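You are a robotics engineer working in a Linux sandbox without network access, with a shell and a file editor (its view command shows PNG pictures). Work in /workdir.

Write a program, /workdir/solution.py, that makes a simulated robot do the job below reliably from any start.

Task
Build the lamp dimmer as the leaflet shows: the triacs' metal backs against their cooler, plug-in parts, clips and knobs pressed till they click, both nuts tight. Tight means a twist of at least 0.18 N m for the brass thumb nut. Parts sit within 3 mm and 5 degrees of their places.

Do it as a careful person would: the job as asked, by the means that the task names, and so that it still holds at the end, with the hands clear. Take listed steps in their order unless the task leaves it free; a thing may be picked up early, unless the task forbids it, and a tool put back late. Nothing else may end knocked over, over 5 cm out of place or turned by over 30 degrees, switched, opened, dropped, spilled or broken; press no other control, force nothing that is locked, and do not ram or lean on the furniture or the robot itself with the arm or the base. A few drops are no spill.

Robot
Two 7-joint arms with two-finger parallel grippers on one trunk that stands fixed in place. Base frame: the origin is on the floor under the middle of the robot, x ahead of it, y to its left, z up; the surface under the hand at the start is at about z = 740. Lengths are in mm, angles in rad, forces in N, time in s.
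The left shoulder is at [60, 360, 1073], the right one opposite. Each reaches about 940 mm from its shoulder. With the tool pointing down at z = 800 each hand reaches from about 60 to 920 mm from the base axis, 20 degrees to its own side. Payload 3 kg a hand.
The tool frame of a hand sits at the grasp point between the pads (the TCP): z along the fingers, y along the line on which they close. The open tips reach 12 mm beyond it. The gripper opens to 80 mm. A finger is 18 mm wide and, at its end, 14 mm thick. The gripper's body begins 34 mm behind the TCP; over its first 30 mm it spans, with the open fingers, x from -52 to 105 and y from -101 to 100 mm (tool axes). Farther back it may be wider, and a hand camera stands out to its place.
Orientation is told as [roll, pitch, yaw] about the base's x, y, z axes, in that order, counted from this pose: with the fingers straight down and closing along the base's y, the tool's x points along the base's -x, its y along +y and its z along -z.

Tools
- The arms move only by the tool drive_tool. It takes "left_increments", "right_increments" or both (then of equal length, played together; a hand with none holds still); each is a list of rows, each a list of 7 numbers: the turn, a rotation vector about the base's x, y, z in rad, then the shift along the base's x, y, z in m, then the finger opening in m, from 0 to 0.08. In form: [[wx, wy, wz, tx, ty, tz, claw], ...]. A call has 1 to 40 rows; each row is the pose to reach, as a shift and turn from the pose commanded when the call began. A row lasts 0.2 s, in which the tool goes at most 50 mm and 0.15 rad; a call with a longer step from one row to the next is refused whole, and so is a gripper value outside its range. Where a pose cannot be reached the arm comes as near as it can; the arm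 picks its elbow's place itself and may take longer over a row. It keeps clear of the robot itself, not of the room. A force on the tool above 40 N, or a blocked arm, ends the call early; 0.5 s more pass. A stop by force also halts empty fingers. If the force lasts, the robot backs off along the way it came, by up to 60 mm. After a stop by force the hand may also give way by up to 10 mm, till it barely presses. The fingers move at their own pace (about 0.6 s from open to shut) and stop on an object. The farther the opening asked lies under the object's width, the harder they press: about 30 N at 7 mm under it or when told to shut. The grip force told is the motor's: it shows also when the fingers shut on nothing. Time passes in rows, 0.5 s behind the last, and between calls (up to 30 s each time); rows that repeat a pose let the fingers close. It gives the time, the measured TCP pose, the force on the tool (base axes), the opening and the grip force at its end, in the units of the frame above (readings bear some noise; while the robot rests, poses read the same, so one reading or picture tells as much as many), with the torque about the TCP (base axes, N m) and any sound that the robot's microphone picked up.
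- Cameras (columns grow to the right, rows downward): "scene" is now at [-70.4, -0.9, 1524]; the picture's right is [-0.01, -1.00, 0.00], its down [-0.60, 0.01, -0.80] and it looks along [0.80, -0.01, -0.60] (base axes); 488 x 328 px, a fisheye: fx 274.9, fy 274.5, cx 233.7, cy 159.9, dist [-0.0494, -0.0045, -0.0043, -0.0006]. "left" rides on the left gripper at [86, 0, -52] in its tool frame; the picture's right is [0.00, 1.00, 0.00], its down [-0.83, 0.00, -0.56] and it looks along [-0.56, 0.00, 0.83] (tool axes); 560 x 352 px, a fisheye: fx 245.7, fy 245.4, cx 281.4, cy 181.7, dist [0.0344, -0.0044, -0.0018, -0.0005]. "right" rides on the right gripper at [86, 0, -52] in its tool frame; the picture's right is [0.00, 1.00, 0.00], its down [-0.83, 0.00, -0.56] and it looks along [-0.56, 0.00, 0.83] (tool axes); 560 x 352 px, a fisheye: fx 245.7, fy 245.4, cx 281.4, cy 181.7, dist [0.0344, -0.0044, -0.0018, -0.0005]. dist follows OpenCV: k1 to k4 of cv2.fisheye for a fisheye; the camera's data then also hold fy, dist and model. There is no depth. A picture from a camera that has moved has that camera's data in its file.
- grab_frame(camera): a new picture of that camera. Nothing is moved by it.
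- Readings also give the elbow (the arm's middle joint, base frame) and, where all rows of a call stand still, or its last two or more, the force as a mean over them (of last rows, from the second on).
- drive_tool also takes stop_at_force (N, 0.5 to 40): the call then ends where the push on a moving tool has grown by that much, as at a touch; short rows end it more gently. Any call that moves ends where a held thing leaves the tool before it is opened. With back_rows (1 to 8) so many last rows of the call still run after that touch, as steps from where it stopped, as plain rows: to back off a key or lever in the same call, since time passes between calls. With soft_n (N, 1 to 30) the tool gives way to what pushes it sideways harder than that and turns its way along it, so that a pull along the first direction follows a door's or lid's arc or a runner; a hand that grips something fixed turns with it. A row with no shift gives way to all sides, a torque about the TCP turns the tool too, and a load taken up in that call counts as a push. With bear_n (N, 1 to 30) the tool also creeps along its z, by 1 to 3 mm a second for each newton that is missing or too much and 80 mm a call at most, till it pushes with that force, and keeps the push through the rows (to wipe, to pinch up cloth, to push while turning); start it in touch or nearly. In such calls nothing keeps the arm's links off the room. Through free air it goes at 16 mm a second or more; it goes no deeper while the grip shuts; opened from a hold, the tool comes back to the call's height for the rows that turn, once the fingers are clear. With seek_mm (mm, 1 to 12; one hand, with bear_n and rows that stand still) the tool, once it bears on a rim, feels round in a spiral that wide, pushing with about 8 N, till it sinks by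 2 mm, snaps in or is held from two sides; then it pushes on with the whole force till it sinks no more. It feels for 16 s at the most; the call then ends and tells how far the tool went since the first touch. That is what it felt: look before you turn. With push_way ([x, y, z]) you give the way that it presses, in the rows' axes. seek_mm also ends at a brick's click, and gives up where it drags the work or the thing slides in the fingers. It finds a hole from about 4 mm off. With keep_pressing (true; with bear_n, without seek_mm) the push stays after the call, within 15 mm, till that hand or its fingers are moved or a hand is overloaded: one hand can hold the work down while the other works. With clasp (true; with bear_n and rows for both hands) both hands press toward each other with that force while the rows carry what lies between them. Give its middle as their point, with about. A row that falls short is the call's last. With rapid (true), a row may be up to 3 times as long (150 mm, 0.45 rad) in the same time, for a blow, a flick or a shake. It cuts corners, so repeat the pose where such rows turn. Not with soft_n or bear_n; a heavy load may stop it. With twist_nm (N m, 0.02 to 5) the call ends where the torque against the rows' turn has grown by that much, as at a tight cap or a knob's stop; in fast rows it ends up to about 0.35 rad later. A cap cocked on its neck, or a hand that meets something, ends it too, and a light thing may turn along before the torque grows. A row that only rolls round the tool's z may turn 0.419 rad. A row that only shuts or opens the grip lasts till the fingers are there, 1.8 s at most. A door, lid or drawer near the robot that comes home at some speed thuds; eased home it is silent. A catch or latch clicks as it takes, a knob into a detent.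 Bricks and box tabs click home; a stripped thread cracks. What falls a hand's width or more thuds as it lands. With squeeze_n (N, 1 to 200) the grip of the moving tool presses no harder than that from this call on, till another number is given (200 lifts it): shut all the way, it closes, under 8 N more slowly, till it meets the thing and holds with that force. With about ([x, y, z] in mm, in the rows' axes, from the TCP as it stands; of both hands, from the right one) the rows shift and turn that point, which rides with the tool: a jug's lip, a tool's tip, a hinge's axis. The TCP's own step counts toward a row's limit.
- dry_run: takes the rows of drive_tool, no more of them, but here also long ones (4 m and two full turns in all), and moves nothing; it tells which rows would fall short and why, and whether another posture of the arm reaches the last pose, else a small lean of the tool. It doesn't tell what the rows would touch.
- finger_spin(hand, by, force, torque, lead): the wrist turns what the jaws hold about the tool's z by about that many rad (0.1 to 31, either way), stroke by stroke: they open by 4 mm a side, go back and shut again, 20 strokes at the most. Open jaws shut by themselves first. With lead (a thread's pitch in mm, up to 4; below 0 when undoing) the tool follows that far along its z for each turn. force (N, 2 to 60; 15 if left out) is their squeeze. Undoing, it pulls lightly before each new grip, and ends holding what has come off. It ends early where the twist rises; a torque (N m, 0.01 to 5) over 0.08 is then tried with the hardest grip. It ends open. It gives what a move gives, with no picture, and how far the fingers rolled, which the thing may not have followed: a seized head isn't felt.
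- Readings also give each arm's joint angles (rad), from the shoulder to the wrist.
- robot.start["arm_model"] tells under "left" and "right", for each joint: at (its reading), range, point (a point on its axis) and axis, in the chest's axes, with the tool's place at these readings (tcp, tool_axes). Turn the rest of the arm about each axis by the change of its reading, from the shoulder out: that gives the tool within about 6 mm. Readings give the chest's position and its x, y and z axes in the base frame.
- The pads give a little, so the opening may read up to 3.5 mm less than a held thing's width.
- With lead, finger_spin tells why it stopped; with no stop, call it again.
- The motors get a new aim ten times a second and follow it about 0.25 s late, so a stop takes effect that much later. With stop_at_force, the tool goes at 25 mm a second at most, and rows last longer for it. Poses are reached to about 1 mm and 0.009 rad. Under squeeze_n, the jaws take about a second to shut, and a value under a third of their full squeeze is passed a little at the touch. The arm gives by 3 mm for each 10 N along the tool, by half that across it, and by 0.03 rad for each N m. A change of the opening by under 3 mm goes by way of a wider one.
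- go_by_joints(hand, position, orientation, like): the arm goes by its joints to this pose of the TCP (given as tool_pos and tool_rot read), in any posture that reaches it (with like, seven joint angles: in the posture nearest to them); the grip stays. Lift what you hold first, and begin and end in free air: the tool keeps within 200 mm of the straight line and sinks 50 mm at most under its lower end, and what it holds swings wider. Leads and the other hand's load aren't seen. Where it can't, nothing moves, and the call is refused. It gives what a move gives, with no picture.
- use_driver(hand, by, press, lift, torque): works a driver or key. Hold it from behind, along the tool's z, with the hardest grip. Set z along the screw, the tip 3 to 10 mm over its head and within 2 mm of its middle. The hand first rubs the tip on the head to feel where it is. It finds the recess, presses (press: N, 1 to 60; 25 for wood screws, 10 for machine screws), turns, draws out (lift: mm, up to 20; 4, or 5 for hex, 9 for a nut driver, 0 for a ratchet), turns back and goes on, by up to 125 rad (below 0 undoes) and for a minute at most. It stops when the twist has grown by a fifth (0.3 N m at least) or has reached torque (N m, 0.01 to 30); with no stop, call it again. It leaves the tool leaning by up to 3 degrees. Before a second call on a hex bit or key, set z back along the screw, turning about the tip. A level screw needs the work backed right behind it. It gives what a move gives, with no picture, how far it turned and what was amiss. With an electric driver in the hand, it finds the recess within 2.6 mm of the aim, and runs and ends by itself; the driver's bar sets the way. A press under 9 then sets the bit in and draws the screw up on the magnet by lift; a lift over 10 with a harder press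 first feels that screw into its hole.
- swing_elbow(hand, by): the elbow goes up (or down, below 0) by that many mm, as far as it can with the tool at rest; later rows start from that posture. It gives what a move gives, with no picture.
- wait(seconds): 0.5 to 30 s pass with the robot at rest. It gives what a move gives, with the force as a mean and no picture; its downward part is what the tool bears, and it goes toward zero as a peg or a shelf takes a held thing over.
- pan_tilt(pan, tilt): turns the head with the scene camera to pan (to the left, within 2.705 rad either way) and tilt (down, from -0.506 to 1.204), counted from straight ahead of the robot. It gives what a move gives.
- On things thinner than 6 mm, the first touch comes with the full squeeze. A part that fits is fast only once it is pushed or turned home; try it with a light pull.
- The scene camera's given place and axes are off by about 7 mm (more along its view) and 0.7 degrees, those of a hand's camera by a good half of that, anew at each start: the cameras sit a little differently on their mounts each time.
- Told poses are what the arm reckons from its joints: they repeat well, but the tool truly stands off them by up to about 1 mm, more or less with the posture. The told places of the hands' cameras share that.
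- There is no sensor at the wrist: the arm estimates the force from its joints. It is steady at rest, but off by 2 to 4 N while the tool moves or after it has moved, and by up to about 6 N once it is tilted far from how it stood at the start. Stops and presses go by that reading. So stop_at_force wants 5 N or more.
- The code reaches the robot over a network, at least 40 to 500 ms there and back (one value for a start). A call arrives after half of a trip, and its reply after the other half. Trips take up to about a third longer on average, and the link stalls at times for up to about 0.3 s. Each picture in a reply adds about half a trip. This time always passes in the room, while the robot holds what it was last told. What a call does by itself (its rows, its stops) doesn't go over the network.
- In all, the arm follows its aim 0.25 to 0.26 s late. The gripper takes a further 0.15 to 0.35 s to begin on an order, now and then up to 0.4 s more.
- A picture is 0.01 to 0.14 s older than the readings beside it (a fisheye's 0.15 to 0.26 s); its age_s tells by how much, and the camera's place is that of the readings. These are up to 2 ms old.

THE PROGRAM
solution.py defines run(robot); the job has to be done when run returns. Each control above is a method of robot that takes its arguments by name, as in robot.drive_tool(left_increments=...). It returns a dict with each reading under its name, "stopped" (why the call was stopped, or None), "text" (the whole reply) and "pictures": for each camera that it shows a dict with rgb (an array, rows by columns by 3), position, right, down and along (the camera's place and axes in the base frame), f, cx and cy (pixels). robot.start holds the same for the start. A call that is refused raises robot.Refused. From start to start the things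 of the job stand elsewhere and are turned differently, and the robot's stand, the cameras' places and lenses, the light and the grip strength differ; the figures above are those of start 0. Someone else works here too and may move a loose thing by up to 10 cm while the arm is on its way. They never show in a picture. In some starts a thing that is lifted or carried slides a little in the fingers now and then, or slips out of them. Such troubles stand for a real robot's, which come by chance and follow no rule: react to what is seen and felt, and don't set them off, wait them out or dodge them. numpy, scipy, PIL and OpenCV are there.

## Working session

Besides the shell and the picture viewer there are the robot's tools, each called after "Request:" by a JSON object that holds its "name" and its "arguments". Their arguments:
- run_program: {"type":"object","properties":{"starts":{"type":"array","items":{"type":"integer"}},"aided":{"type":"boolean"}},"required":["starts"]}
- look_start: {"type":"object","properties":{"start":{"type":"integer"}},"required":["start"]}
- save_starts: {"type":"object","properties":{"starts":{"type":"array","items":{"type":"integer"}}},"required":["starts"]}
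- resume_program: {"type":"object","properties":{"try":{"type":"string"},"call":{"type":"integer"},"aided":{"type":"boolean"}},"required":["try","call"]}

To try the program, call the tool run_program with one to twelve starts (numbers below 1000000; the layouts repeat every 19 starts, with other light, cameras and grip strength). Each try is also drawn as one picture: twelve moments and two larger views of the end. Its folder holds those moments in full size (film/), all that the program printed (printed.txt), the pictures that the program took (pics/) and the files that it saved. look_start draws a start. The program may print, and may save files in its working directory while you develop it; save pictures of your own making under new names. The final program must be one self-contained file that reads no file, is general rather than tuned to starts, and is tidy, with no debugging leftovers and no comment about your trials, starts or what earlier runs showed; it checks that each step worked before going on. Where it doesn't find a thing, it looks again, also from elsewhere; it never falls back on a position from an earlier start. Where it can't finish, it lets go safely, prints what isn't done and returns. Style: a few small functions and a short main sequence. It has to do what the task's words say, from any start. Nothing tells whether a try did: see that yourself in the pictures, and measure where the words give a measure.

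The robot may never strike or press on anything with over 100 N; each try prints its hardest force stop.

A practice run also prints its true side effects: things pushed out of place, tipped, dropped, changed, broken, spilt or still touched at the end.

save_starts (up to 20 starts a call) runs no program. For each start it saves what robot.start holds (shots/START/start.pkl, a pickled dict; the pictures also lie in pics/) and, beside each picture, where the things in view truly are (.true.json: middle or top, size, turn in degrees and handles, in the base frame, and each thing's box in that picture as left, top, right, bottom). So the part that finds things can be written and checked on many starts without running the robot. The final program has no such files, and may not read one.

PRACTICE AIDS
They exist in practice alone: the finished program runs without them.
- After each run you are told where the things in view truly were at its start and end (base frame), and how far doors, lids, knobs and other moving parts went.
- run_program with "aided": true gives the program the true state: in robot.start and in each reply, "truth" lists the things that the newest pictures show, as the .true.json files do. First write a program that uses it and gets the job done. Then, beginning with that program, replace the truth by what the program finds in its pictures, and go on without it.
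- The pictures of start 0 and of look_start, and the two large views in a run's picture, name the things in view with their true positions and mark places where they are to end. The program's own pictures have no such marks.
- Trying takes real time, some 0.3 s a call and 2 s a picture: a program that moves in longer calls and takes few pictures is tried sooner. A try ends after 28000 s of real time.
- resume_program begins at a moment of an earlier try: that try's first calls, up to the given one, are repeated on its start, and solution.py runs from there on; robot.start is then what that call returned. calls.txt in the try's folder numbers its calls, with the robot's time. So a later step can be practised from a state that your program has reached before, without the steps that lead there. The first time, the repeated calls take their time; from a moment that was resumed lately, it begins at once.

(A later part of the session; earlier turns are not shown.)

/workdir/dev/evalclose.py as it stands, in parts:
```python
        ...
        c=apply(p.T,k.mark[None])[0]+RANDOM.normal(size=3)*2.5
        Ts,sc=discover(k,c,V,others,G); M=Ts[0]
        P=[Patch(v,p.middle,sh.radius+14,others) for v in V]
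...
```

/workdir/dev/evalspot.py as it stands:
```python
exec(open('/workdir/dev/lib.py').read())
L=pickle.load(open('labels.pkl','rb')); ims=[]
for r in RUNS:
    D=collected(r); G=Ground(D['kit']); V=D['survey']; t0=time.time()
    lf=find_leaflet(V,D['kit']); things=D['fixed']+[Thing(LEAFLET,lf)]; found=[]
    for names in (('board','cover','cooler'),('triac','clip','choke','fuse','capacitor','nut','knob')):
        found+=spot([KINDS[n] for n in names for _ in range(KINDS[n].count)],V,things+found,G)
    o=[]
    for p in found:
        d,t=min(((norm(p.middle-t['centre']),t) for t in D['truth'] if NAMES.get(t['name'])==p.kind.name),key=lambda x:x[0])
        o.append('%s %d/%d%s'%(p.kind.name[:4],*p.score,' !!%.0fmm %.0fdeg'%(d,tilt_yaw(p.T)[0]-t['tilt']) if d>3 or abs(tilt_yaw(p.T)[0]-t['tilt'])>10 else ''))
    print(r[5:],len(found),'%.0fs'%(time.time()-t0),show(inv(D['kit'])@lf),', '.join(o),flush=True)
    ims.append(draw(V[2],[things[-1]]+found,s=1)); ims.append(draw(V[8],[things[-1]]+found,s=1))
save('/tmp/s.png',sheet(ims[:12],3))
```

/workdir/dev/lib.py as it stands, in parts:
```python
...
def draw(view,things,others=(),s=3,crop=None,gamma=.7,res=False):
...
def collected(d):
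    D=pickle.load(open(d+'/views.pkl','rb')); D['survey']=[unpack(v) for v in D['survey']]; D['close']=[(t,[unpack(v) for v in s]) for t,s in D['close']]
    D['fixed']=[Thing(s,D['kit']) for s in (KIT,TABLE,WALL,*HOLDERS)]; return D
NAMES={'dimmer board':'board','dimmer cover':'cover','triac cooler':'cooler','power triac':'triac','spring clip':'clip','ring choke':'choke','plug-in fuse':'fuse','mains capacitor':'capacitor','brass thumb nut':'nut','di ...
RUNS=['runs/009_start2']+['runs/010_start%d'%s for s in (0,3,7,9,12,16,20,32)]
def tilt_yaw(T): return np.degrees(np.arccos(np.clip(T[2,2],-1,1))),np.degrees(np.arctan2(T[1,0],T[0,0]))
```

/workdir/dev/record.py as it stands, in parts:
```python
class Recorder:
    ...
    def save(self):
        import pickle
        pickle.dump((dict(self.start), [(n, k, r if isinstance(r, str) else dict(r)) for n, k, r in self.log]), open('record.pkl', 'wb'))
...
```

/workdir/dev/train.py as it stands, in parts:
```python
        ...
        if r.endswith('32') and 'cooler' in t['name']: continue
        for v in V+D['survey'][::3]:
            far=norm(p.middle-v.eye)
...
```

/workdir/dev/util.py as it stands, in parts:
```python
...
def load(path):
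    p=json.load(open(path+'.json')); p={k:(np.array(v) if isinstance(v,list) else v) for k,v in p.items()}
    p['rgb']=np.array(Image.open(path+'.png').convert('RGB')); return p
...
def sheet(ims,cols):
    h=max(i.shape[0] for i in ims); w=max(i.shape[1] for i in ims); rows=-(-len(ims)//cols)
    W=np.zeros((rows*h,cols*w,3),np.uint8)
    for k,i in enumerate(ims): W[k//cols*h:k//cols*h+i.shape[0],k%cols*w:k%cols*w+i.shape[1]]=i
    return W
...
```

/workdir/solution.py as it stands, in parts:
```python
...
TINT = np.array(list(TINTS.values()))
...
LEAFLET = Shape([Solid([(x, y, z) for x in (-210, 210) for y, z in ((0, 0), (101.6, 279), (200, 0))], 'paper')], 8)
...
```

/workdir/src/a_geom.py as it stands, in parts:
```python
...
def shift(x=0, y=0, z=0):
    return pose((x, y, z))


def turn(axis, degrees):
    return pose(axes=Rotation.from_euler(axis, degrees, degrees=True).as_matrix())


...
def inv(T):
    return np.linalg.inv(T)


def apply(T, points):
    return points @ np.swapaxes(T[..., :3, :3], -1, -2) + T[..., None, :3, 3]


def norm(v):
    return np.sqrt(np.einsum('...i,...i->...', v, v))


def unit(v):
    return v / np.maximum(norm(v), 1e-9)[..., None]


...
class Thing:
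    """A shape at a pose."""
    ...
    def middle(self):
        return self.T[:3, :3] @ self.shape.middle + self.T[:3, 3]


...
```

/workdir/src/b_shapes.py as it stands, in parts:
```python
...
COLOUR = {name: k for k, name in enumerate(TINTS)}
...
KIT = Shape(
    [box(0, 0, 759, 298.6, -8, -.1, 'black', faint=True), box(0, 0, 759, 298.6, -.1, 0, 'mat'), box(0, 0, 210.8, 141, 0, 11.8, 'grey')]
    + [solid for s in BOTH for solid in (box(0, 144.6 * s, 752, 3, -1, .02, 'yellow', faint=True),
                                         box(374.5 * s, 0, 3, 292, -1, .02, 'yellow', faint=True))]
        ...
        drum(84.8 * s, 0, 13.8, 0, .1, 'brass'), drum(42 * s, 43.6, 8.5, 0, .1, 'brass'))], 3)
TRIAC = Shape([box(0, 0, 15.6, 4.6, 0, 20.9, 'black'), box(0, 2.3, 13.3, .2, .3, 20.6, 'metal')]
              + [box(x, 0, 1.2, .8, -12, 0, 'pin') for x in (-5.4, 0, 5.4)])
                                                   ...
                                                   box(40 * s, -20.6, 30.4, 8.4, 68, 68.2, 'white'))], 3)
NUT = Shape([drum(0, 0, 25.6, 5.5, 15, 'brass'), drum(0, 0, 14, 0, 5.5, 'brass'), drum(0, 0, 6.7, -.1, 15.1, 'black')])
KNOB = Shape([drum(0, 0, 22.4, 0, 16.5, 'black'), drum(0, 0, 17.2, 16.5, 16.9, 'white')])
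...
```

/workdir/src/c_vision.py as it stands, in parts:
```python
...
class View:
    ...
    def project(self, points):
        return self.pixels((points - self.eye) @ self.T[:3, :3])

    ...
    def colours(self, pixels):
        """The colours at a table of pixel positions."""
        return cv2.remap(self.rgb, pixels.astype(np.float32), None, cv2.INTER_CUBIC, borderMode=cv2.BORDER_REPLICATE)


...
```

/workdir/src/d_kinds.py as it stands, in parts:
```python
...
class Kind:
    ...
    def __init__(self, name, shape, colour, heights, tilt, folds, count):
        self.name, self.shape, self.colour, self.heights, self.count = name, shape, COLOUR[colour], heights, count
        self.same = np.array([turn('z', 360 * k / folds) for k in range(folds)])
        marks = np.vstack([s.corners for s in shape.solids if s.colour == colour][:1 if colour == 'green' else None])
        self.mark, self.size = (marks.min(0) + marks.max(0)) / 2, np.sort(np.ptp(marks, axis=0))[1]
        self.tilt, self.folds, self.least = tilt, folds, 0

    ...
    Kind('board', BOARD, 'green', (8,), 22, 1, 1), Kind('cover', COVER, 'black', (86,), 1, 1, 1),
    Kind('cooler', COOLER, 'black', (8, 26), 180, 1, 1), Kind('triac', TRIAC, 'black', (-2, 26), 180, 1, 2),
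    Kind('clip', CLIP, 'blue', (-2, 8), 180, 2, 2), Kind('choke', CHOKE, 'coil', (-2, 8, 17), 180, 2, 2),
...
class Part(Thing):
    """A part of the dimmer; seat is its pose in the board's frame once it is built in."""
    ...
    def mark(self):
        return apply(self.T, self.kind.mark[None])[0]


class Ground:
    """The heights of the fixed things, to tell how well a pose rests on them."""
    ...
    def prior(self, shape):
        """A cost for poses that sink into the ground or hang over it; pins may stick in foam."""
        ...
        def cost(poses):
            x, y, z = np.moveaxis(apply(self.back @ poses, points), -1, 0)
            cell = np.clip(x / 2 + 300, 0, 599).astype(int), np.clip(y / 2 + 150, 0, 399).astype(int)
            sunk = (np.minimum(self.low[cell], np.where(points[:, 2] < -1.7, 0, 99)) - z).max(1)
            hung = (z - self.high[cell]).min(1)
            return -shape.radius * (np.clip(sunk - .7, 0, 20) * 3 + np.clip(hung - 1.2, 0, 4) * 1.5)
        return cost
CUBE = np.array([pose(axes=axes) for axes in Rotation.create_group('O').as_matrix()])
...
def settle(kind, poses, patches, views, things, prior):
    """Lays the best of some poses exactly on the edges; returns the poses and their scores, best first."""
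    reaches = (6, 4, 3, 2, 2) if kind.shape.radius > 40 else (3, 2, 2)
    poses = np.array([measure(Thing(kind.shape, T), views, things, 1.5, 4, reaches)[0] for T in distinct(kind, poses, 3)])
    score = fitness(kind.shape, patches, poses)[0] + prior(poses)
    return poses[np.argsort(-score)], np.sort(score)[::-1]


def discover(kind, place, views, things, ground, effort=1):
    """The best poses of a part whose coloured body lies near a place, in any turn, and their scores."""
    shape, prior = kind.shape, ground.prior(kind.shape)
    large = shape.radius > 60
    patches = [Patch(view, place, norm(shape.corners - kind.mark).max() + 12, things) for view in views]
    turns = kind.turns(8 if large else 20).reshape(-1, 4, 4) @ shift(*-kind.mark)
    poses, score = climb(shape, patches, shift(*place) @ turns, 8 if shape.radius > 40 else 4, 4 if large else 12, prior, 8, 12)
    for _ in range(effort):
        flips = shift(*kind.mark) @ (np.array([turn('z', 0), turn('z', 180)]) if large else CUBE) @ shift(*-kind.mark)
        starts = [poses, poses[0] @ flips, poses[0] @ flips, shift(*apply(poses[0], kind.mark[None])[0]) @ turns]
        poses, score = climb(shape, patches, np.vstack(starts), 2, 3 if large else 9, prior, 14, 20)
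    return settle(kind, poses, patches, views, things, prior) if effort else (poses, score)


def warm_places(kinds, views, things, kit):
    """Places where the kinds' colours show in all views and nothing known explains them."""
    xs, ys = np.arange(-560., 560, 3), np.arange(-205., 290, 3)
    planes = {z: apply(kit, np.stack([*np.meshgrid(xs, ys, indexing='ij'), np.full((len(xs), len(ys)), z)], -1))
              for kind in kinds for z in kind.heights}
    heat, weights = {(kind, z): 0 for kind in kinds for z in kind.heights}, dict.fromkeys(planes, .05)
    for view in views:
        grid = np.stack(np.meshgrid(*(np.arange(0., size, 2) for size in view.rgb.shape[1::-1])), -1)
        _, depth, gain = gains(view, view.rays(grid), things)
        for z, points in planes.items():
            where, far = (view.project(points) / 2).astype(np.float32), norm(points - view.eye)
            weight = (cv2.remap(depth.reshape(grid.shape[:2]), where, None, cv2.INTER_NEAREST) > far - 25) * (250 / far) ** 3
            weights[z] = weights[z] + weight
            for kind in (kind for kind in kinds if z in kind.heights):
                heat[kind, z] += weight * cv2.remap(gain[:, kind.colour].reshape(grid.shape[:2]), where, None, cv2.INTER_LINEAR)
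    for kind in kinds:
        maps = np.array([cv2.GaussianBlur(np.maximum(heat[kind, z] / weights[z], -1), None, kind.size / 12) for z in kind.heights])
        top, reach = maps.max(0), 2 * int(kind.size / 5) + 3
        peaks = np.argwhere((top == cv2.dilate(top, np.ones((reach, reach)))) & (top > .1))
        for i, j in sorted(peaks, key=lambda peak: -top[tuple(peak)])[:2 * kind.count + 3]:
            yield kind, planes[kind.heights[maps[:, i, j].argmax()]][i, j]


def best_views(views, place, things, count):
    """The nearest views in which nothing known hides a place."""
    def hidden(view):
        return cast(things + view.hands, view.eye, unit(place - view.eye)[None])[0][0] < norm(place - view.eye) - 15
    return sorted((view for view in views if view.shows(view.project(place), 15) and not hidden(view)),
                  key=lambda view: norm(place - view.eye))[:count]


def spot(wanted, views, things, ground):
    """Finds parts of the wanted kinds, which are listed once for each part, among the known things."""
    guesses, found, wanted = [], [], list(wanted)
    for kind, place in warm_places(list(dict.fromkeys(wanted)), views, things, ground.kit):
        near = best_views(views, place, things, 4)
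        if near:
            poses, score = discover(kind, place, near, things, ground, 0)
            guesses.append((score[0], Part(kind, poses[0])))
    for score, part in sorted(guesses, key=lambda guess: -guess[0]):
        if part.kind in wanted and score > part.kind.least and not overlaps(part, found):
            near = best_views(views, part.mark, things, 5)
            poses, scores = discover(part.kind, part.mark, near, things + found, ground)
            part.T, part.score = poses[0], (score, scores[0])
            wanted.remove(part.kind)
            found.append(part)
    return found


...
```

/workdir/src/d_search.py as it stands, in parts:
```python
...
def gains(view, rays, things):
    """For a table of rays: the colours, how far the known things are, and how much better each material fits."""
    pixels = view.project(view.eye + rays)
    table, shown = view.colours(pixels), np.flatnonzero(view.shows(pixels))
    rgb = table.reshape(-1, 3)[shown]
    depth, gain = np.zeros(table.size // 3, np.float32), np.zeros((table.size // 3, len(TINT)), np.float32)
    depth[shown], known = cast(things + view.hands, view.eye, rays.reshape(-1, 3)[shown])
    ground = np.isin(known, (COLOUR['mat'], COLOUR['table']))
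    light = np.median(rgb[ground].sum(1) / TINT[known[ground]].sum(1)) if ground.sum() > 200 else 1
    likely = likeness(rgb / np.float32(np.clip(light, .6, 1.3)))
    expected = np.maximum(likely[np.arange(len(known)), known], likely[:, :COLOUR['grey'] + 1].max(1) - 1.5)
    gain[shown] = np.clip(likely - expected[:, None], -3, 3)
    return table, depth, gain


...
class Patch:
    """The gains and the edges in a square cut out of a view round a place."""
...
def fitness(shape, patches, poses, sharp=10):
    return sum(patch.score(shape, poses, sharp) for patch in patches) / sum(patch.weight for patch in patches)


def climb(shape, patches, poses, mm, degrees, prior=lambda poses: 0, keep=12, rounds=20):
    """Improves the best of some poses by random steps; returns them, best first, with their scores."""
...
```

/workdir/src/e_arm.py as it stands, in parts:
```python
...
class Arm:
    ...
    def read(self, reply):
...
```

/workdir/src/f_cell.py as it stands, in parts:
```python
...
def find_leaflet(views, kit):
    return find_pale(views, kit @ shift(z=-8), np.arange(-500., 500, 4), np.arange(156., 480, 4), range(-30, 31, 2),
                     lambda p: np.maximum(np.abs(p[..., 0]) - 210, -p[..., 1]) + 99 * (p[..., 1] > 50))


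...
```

```bash
cd /workdir; export OMP_NUM_THREADS=1 OPENBLAS_NUM_THREADS=1
cat > /tmp/a.py <<'E'
exec(open('/workdir/dev/lib.py').read())
L=pickle.load(open('labels.pkl','rb'))
for r in RUNS[0],RUNS[4]:
    D=collected(r); G=Ground(D['kit']); V=D['survey']; parts=[Part(KINDS[n],T) for n,T,t in L[r]]
    things=D['fixed']+[Thing(LEAFLET,find_leaflet(V,D['kit']))]
    for names,extra in ((('board','cover'),[]),(('triac','knob'),[p for p in parts if p.shape.radius>40])):
        for k,pl in warm_places([KINDS[n] for n in names],V,things+extra,D['kit']):
            p=min(parts,key=lambda p:norm(p.mark-pl)); near=best_views(V,pl,things+extra,4)
            Ts,sc=discover(k,pl,near,things+extra,G,0) if near else (None,[0])
            print(k.name,apply(inv(D['kit']),pl[None])[0].round(),p.kind.name,(p.mark-pl).round(),len(near),round(sc[0]))
    for p in parts:
        if p.kind.name in('board','triac','knob','cover'):
            near=best_views(V,p.mark,things,4); P=[Patch(v,p.mark,p.shape.radius+12,things) for v in near]
            print(' true',p.kind.name,fitness(p.shape,P,p.T[None],0).T.round(),fitness(p.shape,P,p.T[None]).T.round(),G.prior(p.shape)(p.T[None]))
E
python3 /tmp/a.py
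```

```text
board [271. 119.   8.] board [  4. -53.   2.] 4 -1733
cover [-290.   50.   86.] cover [ 5. 24. -6.] 4 -776
cover [-332.   50.   86.] cover [  5. -18.  -6.] 4 -89
cover [ 331. -112.   86.] nut [  2. -42. -78.] 2 -1589
cover [238. -31.  86.] clip [ 22.  39. -73.] 4 -2548
triac [391.  86.  -2.] board [37. 67. 12.] 4 428
triac [307.  89.  -2.] board [ 34. -17.  12.] 4 168
triac [262.  92.  -2.] board [ 31. -62.  12.] 4 133
triac [ -41. -166.   -2.] choke [ 2. 17.  1.] 4 311
triac [-263. -166.   -2.] choke [-18.   2.   1.] 4 122
triac [334.  59.  26.] board [ 64.  10. -16.] 4 66
triac [355.  59.  26.] board [ 64.  31. -16.] 4 134
knob [391.  86.  -2.] board [37. 67. 12.] 4 429
knob [304.  89.  -2.] board [ 34. -20.  12.] 4 189
knob [265.  92.  -2.] board [ 31. -59.  12.] 4 135
knob [ -41. -166.   -2.] choke [ 2. 17.  1.] 4 -47
knob [166. -19.   8.] clip [1. 3. 6.] 4 -407
knob [202. -10.   8.] clip [1. 3. 5.] 4 -427
knob [-266. -166.   -2.] choke [-18.  -1.   1.] 4 -398
 true board [[13441.  8464.]] [[13900.  8464.]] [-320.16]
 true triac [[-230.  201.]] [[-152.  201.]] [-5.45]
 true knob [[207. 511.]] [[664. 511.]] [-0.]
 true knob [[222. 522.]] [[656. 522.]] [-0.]
 true cover [[ 341. 1540.]] [[ 535. 1540.]] [-30.42]
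board [346.  56.   8.] board [53.  8.  1.] 4 5843
cover [-314.   62.   86.] cover [-6. 20. -6.] 4 404
cover [-356.   47.   86.] cover [  9. -22.  -6.] 3 189
cover [ 214. -124.   86.] triac [  9.   9. -61.] 4 -1504
cover [ 250. -142.   86.] nut [ -7. -11. -78.] 2 -1563
cover [ 307. -136.   86.] nut [-13.  46. -78.] 2 -2050
triac [286. 161.  -2.] board [-52. -52.  11.] 4 580
triac [139. -82.  -2.] clip [ 0.  1. 16.] 4 -262
triac [310. 185.  -2.] board [-76. -28.  11.] 1 663
triac [-248.  -85.   -2.] knob [ 1. -2. 11.] 4 -332
triac [-338. -100.   -2.] choke [-0. -5. 29.] 4 15
knob [286. 161.  -2.] board [-52. -52.  11.] 4 342
knob [139. -82.   8.] clip [0. 1. 6.] 4 -606
knob [208. -55.   8.] clip [0. 3. 8.] 4 -311
 true board [[28490. 13776.]] [[29712. 13776.]] [-187.75]
 true triac [[-140.  201.]] [[ 46. 201.]] [-0.]
 true knob [[144. 536.]] [[583. 536.]] [-0.]
 true knob [[109. 544.]] [[627. 544.]] [-0.]
 true cover [[ 923. 1499.]] [[1466. 1499.]] [-439.32]
```

```bash
cd /workdir; export OMP_NUM_THREADS=1 OPENBLAS_NUM_THREADS=1
cat > /tmp/a.py <<'E'
exec(open('/workdir/dev/lib.py').read())
L=pickle.load(open('labels.pkl','rb')); ims=[]
for r in RUNS[0],RUNS[4]:
    D=collected(r); V=D['survey']; parts=[Part(KINDS[n],T) for n,T,t in L[r]]
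    for n in 'triac','knob','cover','board':
        p=[p for p in parts if p.kind.name==n][0]
        for v in best_views(V,p.mark,D['fixed'],3):
            R=p.shape.radius+12; P=Patch(v,p.mark,R,D['fixed']); g=(np.arange(P.size)+.5-P.size/2)/P.focal
            rays=unit(np.stack([*np.meshgrid(g,g),np.ones((P.size,P.size))],-1))@inv(P.back)[:3,:3].T
            a=(255*np.clip(v.colours(v.project(v.eye+rays))*.7,0,1)**.7).astype(np.uint8)
            b=cv2.applyColorMap(((P.gain[:,p.kind.colour].reshape(P.size,-1)+3)*42).astype(np.uint8),cv2.COLORMAP_JET)[...,::-1]
            ims+=[cv2.resize(x,(200,200),interpolation=cv2.INTER_NEAREST) for x in (a,b)]
save('/tmp/s.png',sheet(ims,6))
E
python3 /tmp/a.py; sed -n '/^TINTS/,/^COLOUR/p' src/b_shapes.py
```

```text
TINTS = dict(
    unknown=(.6, .6, .6, .8, 0, .3, 0, 0, .2),
    glass=(.6, .6, .6, .8, 0, .3, 0, 0, .2),
    pin=(.6, .6, .6, .8, 0, .3, 0, 0, .2),
    metal=(.74, .74, .75, .40, .004, .060, -.004, -.000, .022),
    mat=(.95, .96, .96, .18, .001, .022, .000, .000, .013),
    table=(.48, .65, .83, .20, -.003, .049, -.000, -.004, .014),
    pink=(.78, .51, .55, .42, -.017, .029, .004, -.010, .018),
    grey=(.47, .48, .50, .47, -.007, .029, -.003, .002, .015),
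    black=(.17, .18, .19, .42, -.006, .115, -.006, .004, .029),
    blue=(.31, .38, .49, .34, .009, .049, -.001, .002, .016),
    green=(.29, .52, .37, .27, .016, .041, -.026, -.033, .034),
    white=(1.16, 1.13, 1.10, .29, -.016, .024, -.007, .002, .014),
    yellow=(1.02, .89, .48, .29, -.099, .123, -.037, .045, .016),
    red=(.92, .35, .33, .25, -.012, .086, .004, -.025, .021),
    brass=(1.05, .86, .47, .41, -.007, .090, -.006, .010, .018),
    coil=(.78, .60, .23, .36, -.095, .121, -.022, .038, .034),
    pad=(.23, .23, .23, .21, -.004, .036, -.001, .000, .018),
    hand=(.77, .78, .81, .21, -.002, .026, -.000, .000, .014))
COLOUR = {name: k for k, name in enumerate(TINTS)}
```

View /tmp/s.png

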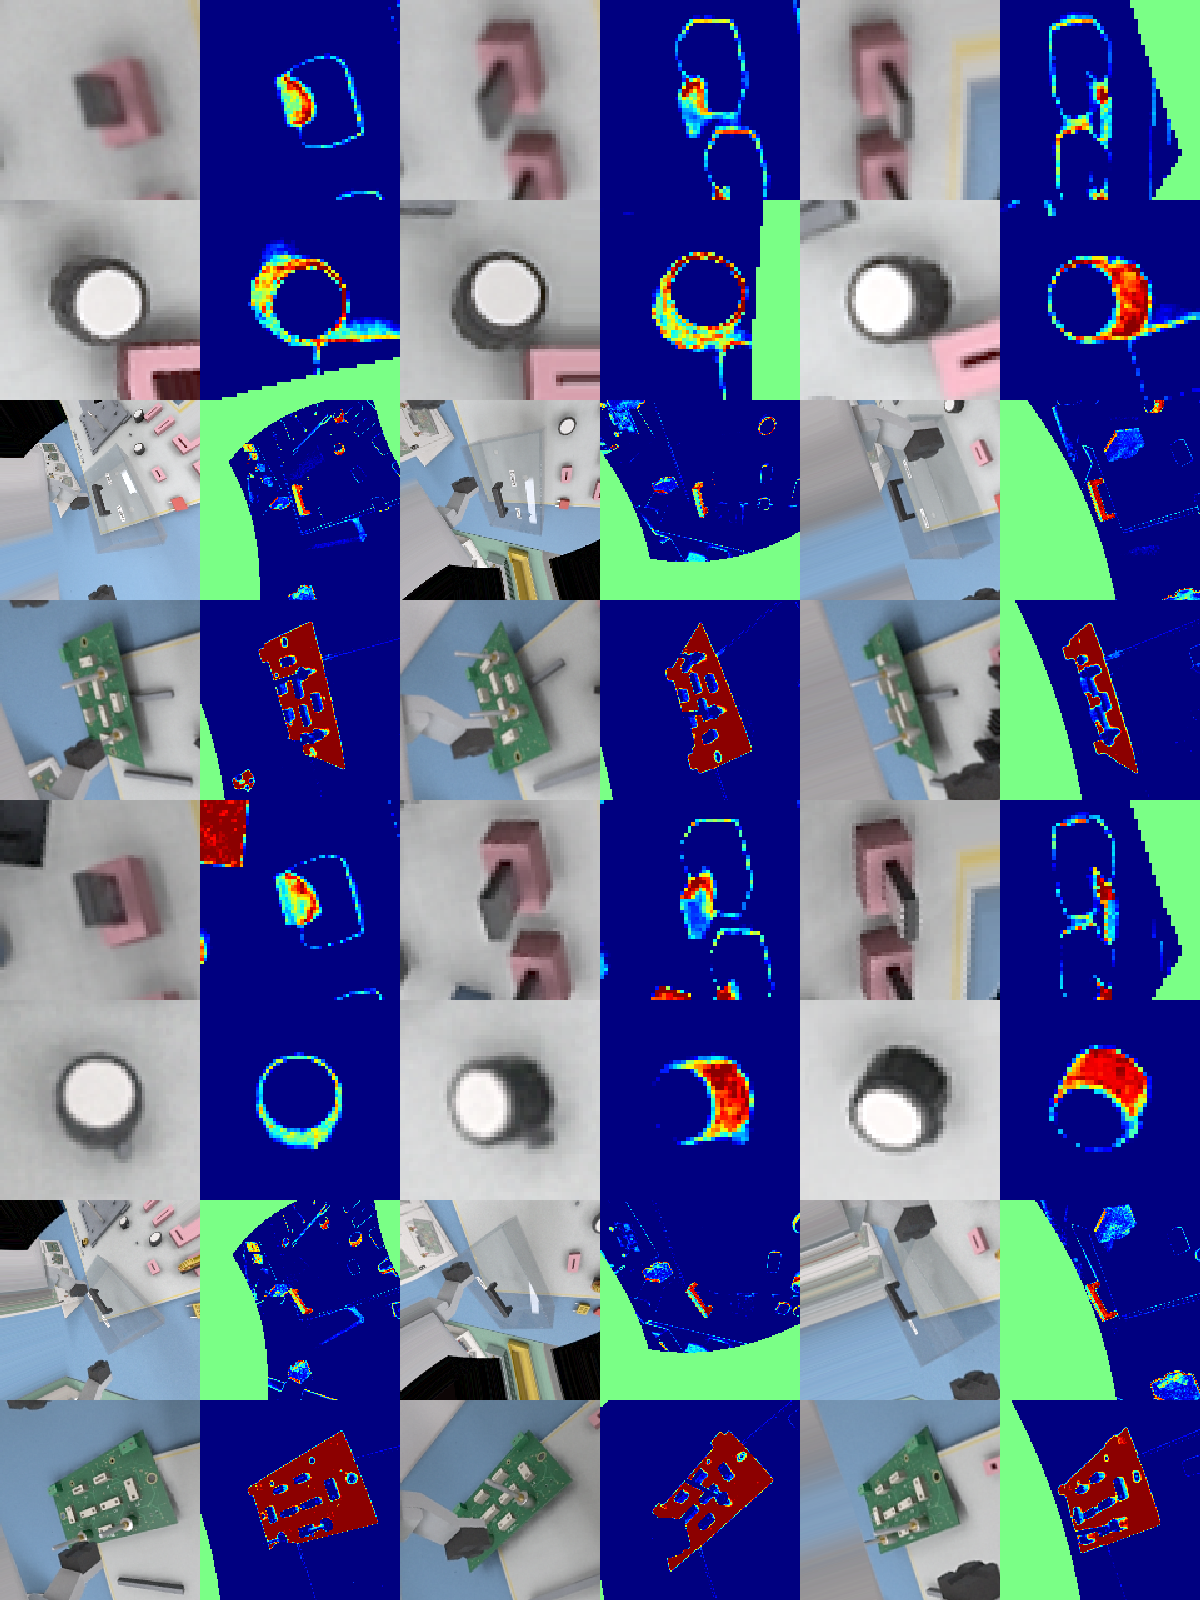

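```bash
cd /workdir; export OMP_NUM_THREADS=1 OPENBLAS_NUM_THREADS=1
python3 - <<'E'
p='src/b_shapes.py'; s=open(p).read()
s=s.replace("    black=(","    dark=(.12, .12, .13, .42, -.006, .115, -.006, .004, .029),\n    slate=(.3, .3, .3, .42, -.006, .05, -.006, .004, .029),\n    black=(")
s=s.replace("-8, -.1, 'black'","-8, -.1, 'dark'").replace("15.1, 'black'","15.1, 'dark'").replace("20.9, 'black'","20.9, 'slate'")
s=s.replace("    yellow=(","    line=(1, .9, .55, .29, -.099, .123, -.037, .045, .016),\n    yellow=(").replace(".02, 'yellow', faint",".02, 'line', faint")
open(p,'w').write(s)
p='src/d_search.py'; s=open(p).read()
s=s.replace("likely[:, :COLOUR['grey'] + 1].max(1) - 1.5)","likely[:, [COLOUR[name] for name in ('unknown', 'mat', 'table', 'pink')]].max(1) - 1.5)")
open(p,'w').write(s)
p='src/d_kinds.py'; s=open(p).read()
s=s.replace("TRIAC, 'black'","TRIAC, 'slate'").replace("return -shape.radius * (","return -min(shape.radius, 25) * (")
s=s.replace("weight * cv2.remap(gain[:, kind.colour].reshape(grid.shape[:2]), where","weight * cv2.remap(np.maximum(gain[:, kind.colour], -.5).reshape(grid.shape[:2]), where")
s=s.replace("np.maximum(heat[kind, z] / weights[z], -1), None, kind.size / 12)","heat[kind, z] / weights[z], None, kind.reach / 4)").replace("2 * int(kind.size / 5) + 3","2 * int(kind.reach / 2) + 3")
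s=s.replace("self.mark, self.size = (marks.min(0) + marks.max(0)) / 2, np.sort(np.ptp(marks, axis=0))[1]","self.mark, self.reach = (marks.min(0) + marks.max(0)) / 2, np.sqrt(np.sort(np.ptp(marks, axis=0))[1:].prod()) / 3.5")
s=s.replace("8 if shape.radius > 40 else 4, 4 if large else 12, prior, 8, 12)","kind.reach * .6, 5 if large else 12, prior, 8, 24 if large else 12)").replace(".max() + 12, things)",".max() + kind.reach + 6, things)")
s=s.replace("[:2 * kind.count + 3]","[:2 * kind.count + 5]")
open(p,'w').write(s)
p='dev/train.py'; s=open(p).read(); s=s.replace("V+D['survey'][::3]","V+best_views(D['survey'],p.middle,D['fixed'],3)"); open(p,'w').write(s)
E
python3 dev/train.py | head -30; python3 dev/evalspot.py
```

```text
    unknown=(.58, .56, .54, .52, -.060, .106, -.007, .011, .025) 235
    pin=(.76, .76, .78, .46, .002, .045, -.002, .001, .015) 143
    metal=(.62, .61, .60, .31, .016, .063, -.030, -.021, .041) 92
    mat=(.95, .95, .95, .17, .000, .021, .000, .000, .013) 677
    table=(.48, .65, .84, .18, -.002, .038, -.000, -.003, .014) 409
    pink=(.80, .53, .57, .43, -.018, .029, .004, -.009, .018) 310
    grey=(.50, .51, .54, .46, -.005, .029, -.002, .003, .015) 305
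    dark=(.12, .13, .13, .45, -.119, .259, -.010, .032, .045) 163
    slate=(.28, .26, .27, .36, -.006, .066, .005, -.020, .026) 67
    black=(.18, .19, .19, .40, -.000, .048, -.003, .003, .021) 339
    blue=(.34, .41, .54, .39, .005, .050, -.001, .002, .016) 158
    green=(.28, .52, .37, .26, .017, .041, -.027, -.032, .033) 70
    white=(1.17, 1.14, 1.12, .26, -.015, .024, -.006, .003, .013) 172
    line=(1.05, .94, .57, .17, -.052, .105, -.018, .036, .015) 323
    yellow=(.89, .76, .33, .41, -.096, .140, -.038, .055, .017) 143
    red=(.95, .36, .34, .23, -.020, .078, .006, -.021, .020) 84
    brass=(1.02, .84, .45, .42, -.001, .094, -.006, .010, .019) 147
    coil=(.79, .62, .24, .32, -.075, .107, -.017, .033, .031) 134
    pad=(.23, .22, .23, .19, -.003, .034, .000, .000, .017) 139
    hand=(.76, .77, .80, .21, -.002, .027, -.000, -.000, .013) 129
009_start2 16 14s [  8. 244.  -8.] rpy [ 0.  0. 16.] boar 15639/16005, cool 6393/6687, cove 2794/2716, chok 2064/1928, capa 1751/1679, nut 1728/1692, chok 1719/1834, nut 1576/1516, fuse 1342/1222, knob 1240/1215, knob 1150/276 !!268mm 92deg, capa 893/923, tria 698/394 !!391mm 88deg, tria 601/564 !!227mm 108deg, clip 530/505, clip 452/667
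010_start0 16 11s [ 60. 276.  -8.] rpy [0. 0. 2.] boar 25921/22527, cool 6683/7137, cove 2987/2923 !!389mm 7deg, capa 2001/1979, chok 1862/2003, chok 1732/1784, nut 1731/1744, nut 1608/1800, knob 1481/1550, capa 1421/1320, knob 1237/852 !!320mm 95deg, fuse 1156/913, clip 788/786, clip 739/744, tria 712/470 !!415mm 98deg, tria 534/649 !!146mm 90deg
010_start3 16 10s [-64. 272.  -8.] rpy [ 0.  0. -6.] boar 25010/32160, cool 6095/6185, cove 3118/2843 !!350mm 4deg, chok 2163/2158, capa 2053/1985, chok 2020/1881, nut 1758/1769, nut 1708/1735, capa 1537/1460, fuse 1421/1341, knob 1163/1227, knob 1155/1117 !!499mm 175deg, tria 758/872 !!126mm 79deg, clip 689/625, tria 647/477 !!422mm 99deg, clip 612/626
010_start7 16 11s [-12. 268.  -8.] rpy [0. 0. 2.] boar 15607/12871 !!120mm 12deg, cool 7180/7087, cove 3502/3177, chok 2314/2059, nut 1896/1829, chok 1884/1943, capa 1795/1733, nut 1598/1594, capa 1519/1563, fuse 1414/1343, knob 1250/752 !!342mm 95deg, knob 1210/1186, clip 780/703, clip 684/604, tria 621/500 !!98mm 95deg, tria 607/538 !!420mm 89deg
010_start9 16 11s [-68. 240.  -8.] rpy [ 0.  0. 12.] boar 29864/27896, cool 4724/8470, cove 3152/2913, capa 1858/1871, chok 1765/1857, nut 1669/1656, nut 1523/1584, capa 1379/1553, knob 1299/591 !!302mm 93deg, knob 1251/1362, fuse 1206/1174, chok 1058/1201, clip 740/728, tria 729/746 !!129mm 85deg, tria 695/580 !!425mm 101deg, clip 667/699
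010_start12 16 10s [104. 184.  -8.] rpy [ 0.  0. -2.] boar 37147/36627, cool 6416/6177, cove 2966/3038 !!404mm 9deg, nut 1924/1892, chok 1894/1893, capa 1701/1548, capa 1628/1512, nut 1589/1530, fuse 1526/1390, chok 1479/1414, knob 1458/1392, knob 1290/977 !!303mm 172deg, clip 830/705, clip 649/580, tria 613/578 !!311mm 96deg, tria 567/598 !!155mm 95deg
010_start16 16 11s [ 48. 268.  -8.] rpy [  0.   0. -16.] boar 24321/29923, cool 4810/7368, cove 3087/2685, capa 1841/1775, chok 1751/1735, nut 1651/1676, nut 1538/1568, fuse 1490/1404, chok 1354/1399, capa 1300/1256, knob 1197/1197, knob 1154/1195, clip 749/766, tria 710/597 !!396mm 99deg, tria 701/701 !!128mm 85deg, clip 664/724
010_start20 16 11s [-28. 272.  -8.] rpy [ 0.  0. 10.] boar 15769/17742, cove 3479/1878, cool 3180/7273, chok 2116/2128, chok 2088/2214, nut 1891/1893, capa 1704/1628, capa 1655/1590, nut 1599/1720, knob 1370/1426, fuse 1342/1144, knob 1297/1222, clip 793/833, tria 708/607 !!186mm 107deg, clip 667/636, tria 644/208 !!105mm 85deg
010_start32 16 10s [  0. 272.  -8.] rpy [0. 0. 4.] boar 7458/19518, cool 5302/5609, cove 2972/2848, chok 2094/2274, capa 1915/1856, nut 1802/1895, nut 1706/1719, chok 1681/1849, fuse 1546/1460, knob 1241/678 !!297mm 99deg, knob 1215/1139, capa 977/848, tria 800/546 !!422mm 95deg, clip 682/629, clip 622/618, tria 581/453 !!216mm 100deg
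```

```bash
cd /workdir; export OMP_NUM_THREADS=1 OPENBLAS_NUM_THREADS=1
python3 - <<'E'
p='dev/evalspot.py'; s=open(p).read()
a=s.index("    o=[]")
s=s[:a]+'''    o=[]
    for p in found:
        d,t=min(((norm(p.middle-t['centre']),t) for t in D['truth'] if NAMES.get(t['name'])==p.kind.name),key=lambda x:x[0])
        bad=d>4 or abs(tilt_yaw(p.T)[0]-t['tilt'])>12
        o.append('%s %d/%d%s'%(p.kind.name[:4],*p.score,' !!%.0fmm %.0fdeg %s'%(d,tilt_yaw(p.T)[0]-t['tilt'],apply(inv(D['kit']),p.middle[None])[0].round()) if bad else ''))
        if bad:
            for v in best_views(V,p.mark,things,2): ims.append(cv2.resize(draw(v,[p],s=4,crop=float(min(170,p.shape.radius*2*245/norm(v.eye-p.middle)))),(200,200),interpolation=cv2.INTER_AREA))
    print(r[5:],len(found),'%.0fs'%(time.time()-t0),', '.join(o if len(sys.argv)>2 else [x for x in o if '!!' in x]),flush=True)
if ims: save('/tmp/s.png',sheet(ims[:48],8))
'''
s=s.replace("for r in RUNS:","for r in RUNS[:int(sys.argv[1]) if sys.argv[1:] else 99]:")
open(p,'w').write(s)
E
python3 dev/evalspot.py 4
```

```text
009_start2 16 13s knob 1150/276 !!268mm 92deg [ 100. -208.    2.], tria 698/394 !!391mm 88deg [ 29. 254.  28.], tria 601/564 !!227mm 108deg [ 411. -207.    0.]
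010_start0 16 11s cove 2987/2923 !!389mm 7deg [-580. -140.   52.], knob 1237/852 !!320mm 95deg [ 119. -209.    2.], tria 712/470 !!415mm 98deg [ 76. 292.  26.], tria 534/649 !!146mm 90deg [ 316. -207.   -6.]
010_start3 16 12s cove 3118/2843 !!350mm 4deg [-607. -128.   47.], knob 1155/1117 !!499mm 175deg [ 268. -211.    2.], tria 758/872 !!126mm 79deg [ 287. -208.   -4.], tria 647/477 !!422mm 99deg [ 11. 280.  25.]
010_start7 16 13s boar 15607/12871 !!120mm 12deg [309.  39.  27.], knob 1250/752 !!342mm 95deg [ 131. -210.    2.], tria 621/500 !!98mm 95deg [ 146. -210.   -2.], tria 607/538 !!420mm 89deg [ 27. 283.  29.]
```

View /tmp/s.png

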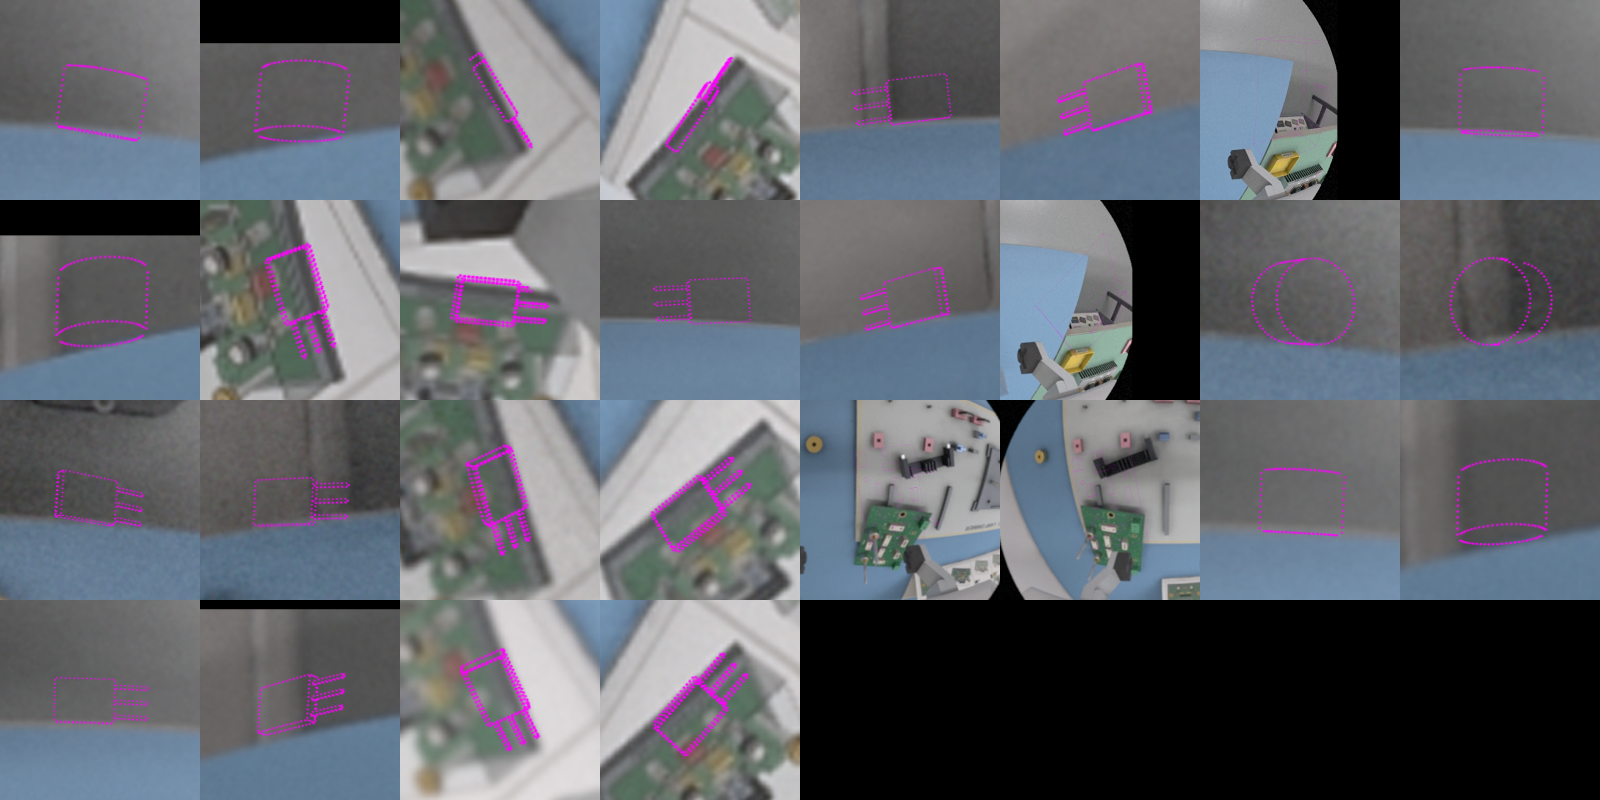

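```bash
cd /workdir; export OMP_NUM_THREADS=1 OPENBLAS_NUM_THREADS=1
python3 - <<'E'
p='src/d_search.py'; s=open(p).read()
a=s.index("    expected = np.maximum(likely[np.arange"); b=s.index("    gain[shown] =")
s=s[:a]+'''    anything, ground = (likely[:, [COLOUR[name] for name in names.split()]].max(1)
                        for names in ('unknown grey black slate white mat table', 'unknown mat table pink'))
    expected = np.where(known == COLOUR['unknown'], anything, np.maximum(likely[np.arange(len(known)), known], ground - 1.5))
'''+s[b:]
s=s.replace("    ground = np.isin(known, (COLOUR['mat'], COLOUR['table']))\n    light = np.median(rgb[ground].sum(1) / TINT[known[ground]].sum(1)) if ground.sum() > 200 else 1","    flat = np.isin(known, (COLOUR['mat'], COLOUR['table']))\n    light = np.median(rgb[flat].sum(1) / TINT[known[flat]].sum(1)) if flat.sum() > 200 else 1")
open(p,'w').write(s)
p='src/d_kinds.py'; s=open(p).read()
s=s.replace("def discover(kind, place, views, things, ground, effort=1):","def discover(kind, place, views, things, ground, guess=None):")
a=s.index("    for _ in range(effort):"); b=s.index("\n\ndef warm_places")
s=s[:a]+'''    if guess is None:
        return poses, score
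    flips = shift(*kind.mark) @ (np.array([turn('z', 0), turn('z', 180)]) if large else CUBE) @ shift(*-kind.mark)
    starts = [poses, poses[0] @ flips, guess @ flips, shift(*apply(poses[0], kind.mark[None])[0]) @ turns]
    poses, score = climb(shape, patches, np.vstack(starts), kind.reach * .3, 4 if large else 9, prior, 14, 20)
    return settle(kind, poses, patches, views, things, prior)
'''+s[b:]
s=s.replace("near, things, ground, 0)","near, things, ground)").replace("things + found, ground)","things + found, ground, part.T)")
s=s.replace('in any turn, and their scores."""','in any turn, and their scores.\n\n    With a guess to compare them with, they are worked out exactly."""')
s=s.replace("np.arange(-205., 290, 3)","np.arange(-200., 290, 3)")
open(p,'w').write(s)
p='dev/evalclose.py'; s=open(p).read(); s=s.replace("discover(k,c,V,others,G)","discover(k,c,V,others,G,shift(*c))"); open(p,'w').write(s)
E
python3 dev/evalclose.py > /tmp/close.txt & sleep 1; python3 dev/evalspot.py 9 v; wait; cat /tmp/close.txt
```

```text
009_start2 16 14s boar 6412/16000, cool 6050/6642, cove 2732/2684, chok 2032/1970, capa 1764/1675, nut 1748/1789, chok 1723/1793, nut 1573/1582, fuse 1336/1257, knob 1246/1201, knob 1223/1193, capa 922/945, clip 596/486, clip 588/675, tria 558/480 !!216mm 97deg [251.  96.   3.], tria 501/443 !!208mm 81deg [282.  78.   4.]
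010_start0 16 14s boar 26859/23212, cool 5897/7102, cove 2530/2341, chok 2086/2066, capa 1990/1986, chok 1758/1763, nut 1710/1737, nut 1578/1627, knob 1525/1490, capa 1441/1326, knob 1325/1295, fuse 985/1083, clip 808/803, clip 724/748, tria 482/415, tria 466/298 !!267mm 96deg [353. 107.   4.]
010_start3 16 15s boar 23211/32294, cool 5689/6264, cove 3024/3025, chok 2081/2154, capa 2051/1979, chok 1939/1902, nut 1730/1722, nut 1580/1712, capa 1533/1445, fuse 1406/1345, knob 1217/1187, knob 1208/1343, tria 857/758 !!402mm 94deg [150. 287.   1.], clip 688/639, clip 577/590, tria 394/294
010_start7 16 15s boar 18661/19639, cool 6613/7160, cove 3380/3097, chok 2214/2086, chok 1873/1896, nut 1852/1839 !!2mm 14deg [ 337. -184.   -1.], capa 1825/1733, nut 1578/1589, capa 1551/1575, knob 1190/1136, fuse 1158/1325, knob 1073/1159, clip 733/718, clip 696/617, tria 645/438 !!231mm 91deg [346.  68.   3.], tria 562/345 !!197mm 84deg [272.  70.   4.]
010_start9 16 15s boar 30681/28465, cool 7278/8428, cove 3000/2732, capa 1798/1860, chok 1674/1854, nut 1664/1658, nut 1478/1634, knob 1333/1392, capa 1293/1552, knob 1216/1161, fuse 1200/1156, chok 962/1183, tria 770/860 !!217mm 82deg [289.  85.   8.], clip 748/724, clip 732/785, tria 640/858 !!247mm 101deg [279. 120.   9.]
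010_start12 16 15s boar 35935/34545, cool 6152/6245, cove 2878/2150, chok 2020/1960, nut 1896/1929, capa 1737/1541, capa 1626/1495, nut 1583/1593, fuse 1534/1403, chok 1481/1380, knob 1442/1401, knob 1247/1273, clip 793/732, tria 681/814 !!191mm 81deg [262.  67.   8.], clip 648/619, tria 540/678 !!139mm 94deg [275.   4.   6.]
010_start16 16 14s boar 31507/32267, cool 2947/7181, cove 2783/2610, capa 1859/1776, chok 1840/1746, nut 1675/1640, nut 1528/1562, chok 1506/1378, fuse 1473/1423, capa 1294/1255, knob 1262/1122, knob 1197/1122, clip 739/737, clip 674/733, tria 534/456, tria 478/453
010_start20 16 15s boar 19448/17452, cool 5560/7171, cove 3287/2002, chok 2223/2216, chok 1975/2123, nut 1864/1889, capa 1708/1668, nut 1692/1701, capa 1686/1614, knob 1420/1299, fuse 1372/1153, knob 1312/1439, clip 817/815, tria 720/661 !!182mm 84deg [310.  33.   2.], clip 661/617, tria 638/534 !!168mm 101deg [215.  53.   8.]
runs/009_start2 cover [  2.4   0.2   0.5 694.4   2.2   0.6] 2504.0 [2573.]
runs/010_start9 choke [ 0.6  5.5  1.9 44.3  3.   0.6] 2038.0 [1986.]
runs/010_start12 capacitor [  8.2 178.8   0.8   1.2   3.1   0.6] 1258.0 [1271.]
runs/010_start16 clip [ 1.3  7.2  2.6 17.2  2.6  0.4] 829.0 [903.]
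runs/010_start32 triac [ 13.6 113.6  85.3  66.3   2.2   0.2] 860.0 [350.]
nut        18 [  0.83   0.94   0.72 825.16   3.24   0.63] [1.95 2.04 1.85] [50.99  2.9   0.51]
board      9 [   0.82    1.44    0.19 2232.93    2.25    0.65] [1.76 2.93 0.41] [332.96   2.02   0.56]
cooler     8 [   0.84    0.93    0.2  1387.05    2.96    0.55] [1.6  1.6  0.41] [528.5    2.54   0.44]
triac      9 [  2.31  13.72  10.08 347.25   2.69   0.65] [ 13.62 113.59  85.27] [11.62  2.22  0.23]
clip       18 [  0.73   1.9    0.99 856.72   2.81   0.52] [1.44 7.25 2.62] [17.2   2.23  0.43]
choke      18 [  0.55   2.     1.61 826.72   2.81   0.59] [1.   5.54 2.68] [44.34  2.07  0.46]
capacitor  18 [  1.16  11.2    0.76 368.35   3.5    0.65] [  8.15 178.84   2.47] [1.24 2.78 0.52]
knob       18 [  1.     0.9    0.7  946.72   3.02   0.79] [1.69 1.86 1.59] [58.04  2.78  0.71]
cover      9 [  1.39   0.78   1.05 973.99   2.     0.53] [2.44 1.63 1.64] [494.84   1.65   0.48]
fuse       9 [  0.5    2.28   1.09 284.96   2.86   0.66] [1.07 4.31 3.56] [12.87  2.32  0.58]Traceback (most recent call last):
  File "/workdir/dev/evalspot.py", line 7, in <module>
    found+=spot([KINDS[n] for n in names for _ in range(KINDS[n].count)],V,things+found,G)
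           ~~~~^^^^^^^^^^^^^^^^^^^^^^^^^^^^^^^^^^^^^^^^^^^^^^^^^^^^^^^^^^^^^^^^^^^^^^^^^^^
  File "/workdir/src/d_kinds.py", line 146, in spot
    poses, scores = discover(part.kind, part.mark, near, things + found, ground, part.T)
                    ~~~~~~~~^^^^^^^^^^^^^^^^^^^^^^^^^^^^^^^^^^^^^^^^^^^^^^^^^^^^^^^^^^^^
  File "/workdir/src/d_kinds.py", line 95, in discover
    poses, score = climb(shape, patches, shift(*place) @ turns, kind.reach * .6, 5 if large else 12, prior, 8, 24 if large else 12)
                   ~~~~~^^^^^^^^^^^^^^^^^^^^^^^^^^^^^^^^^^^^^^^^^^^^^^^^^^^^^^^^^^^^^^^^^^^^^^^^^^^^^^^^^^^^^^^^^^^^^^^^^^^^^^^^^^^
  File "/workdir/src/d_search.py", line 102, in climb
    score = fitness(shape, patches, poses, 0)[0] + prior(poses)
            ~~~~~~~^^^^^^^^^^^^^^^^^^^^^^^^^^
  File "/workdir/src/d_search.py", line 96, in fitness
    return sum(patch.score(shape, poses, sharp) for patch in patches) / sum(patch.weight for patch in patches)
           ~~~~~~~~~~~~~~~~~~~~~~~~~~~~~~~~~~~~~~~~~~~~~~~~~~~~~~~~~~~^~~~~~~~~~~~~~~~~~~~~~~~~~~~~~~~~~~~~~~~
ZeroDivisionError: division by zero
```

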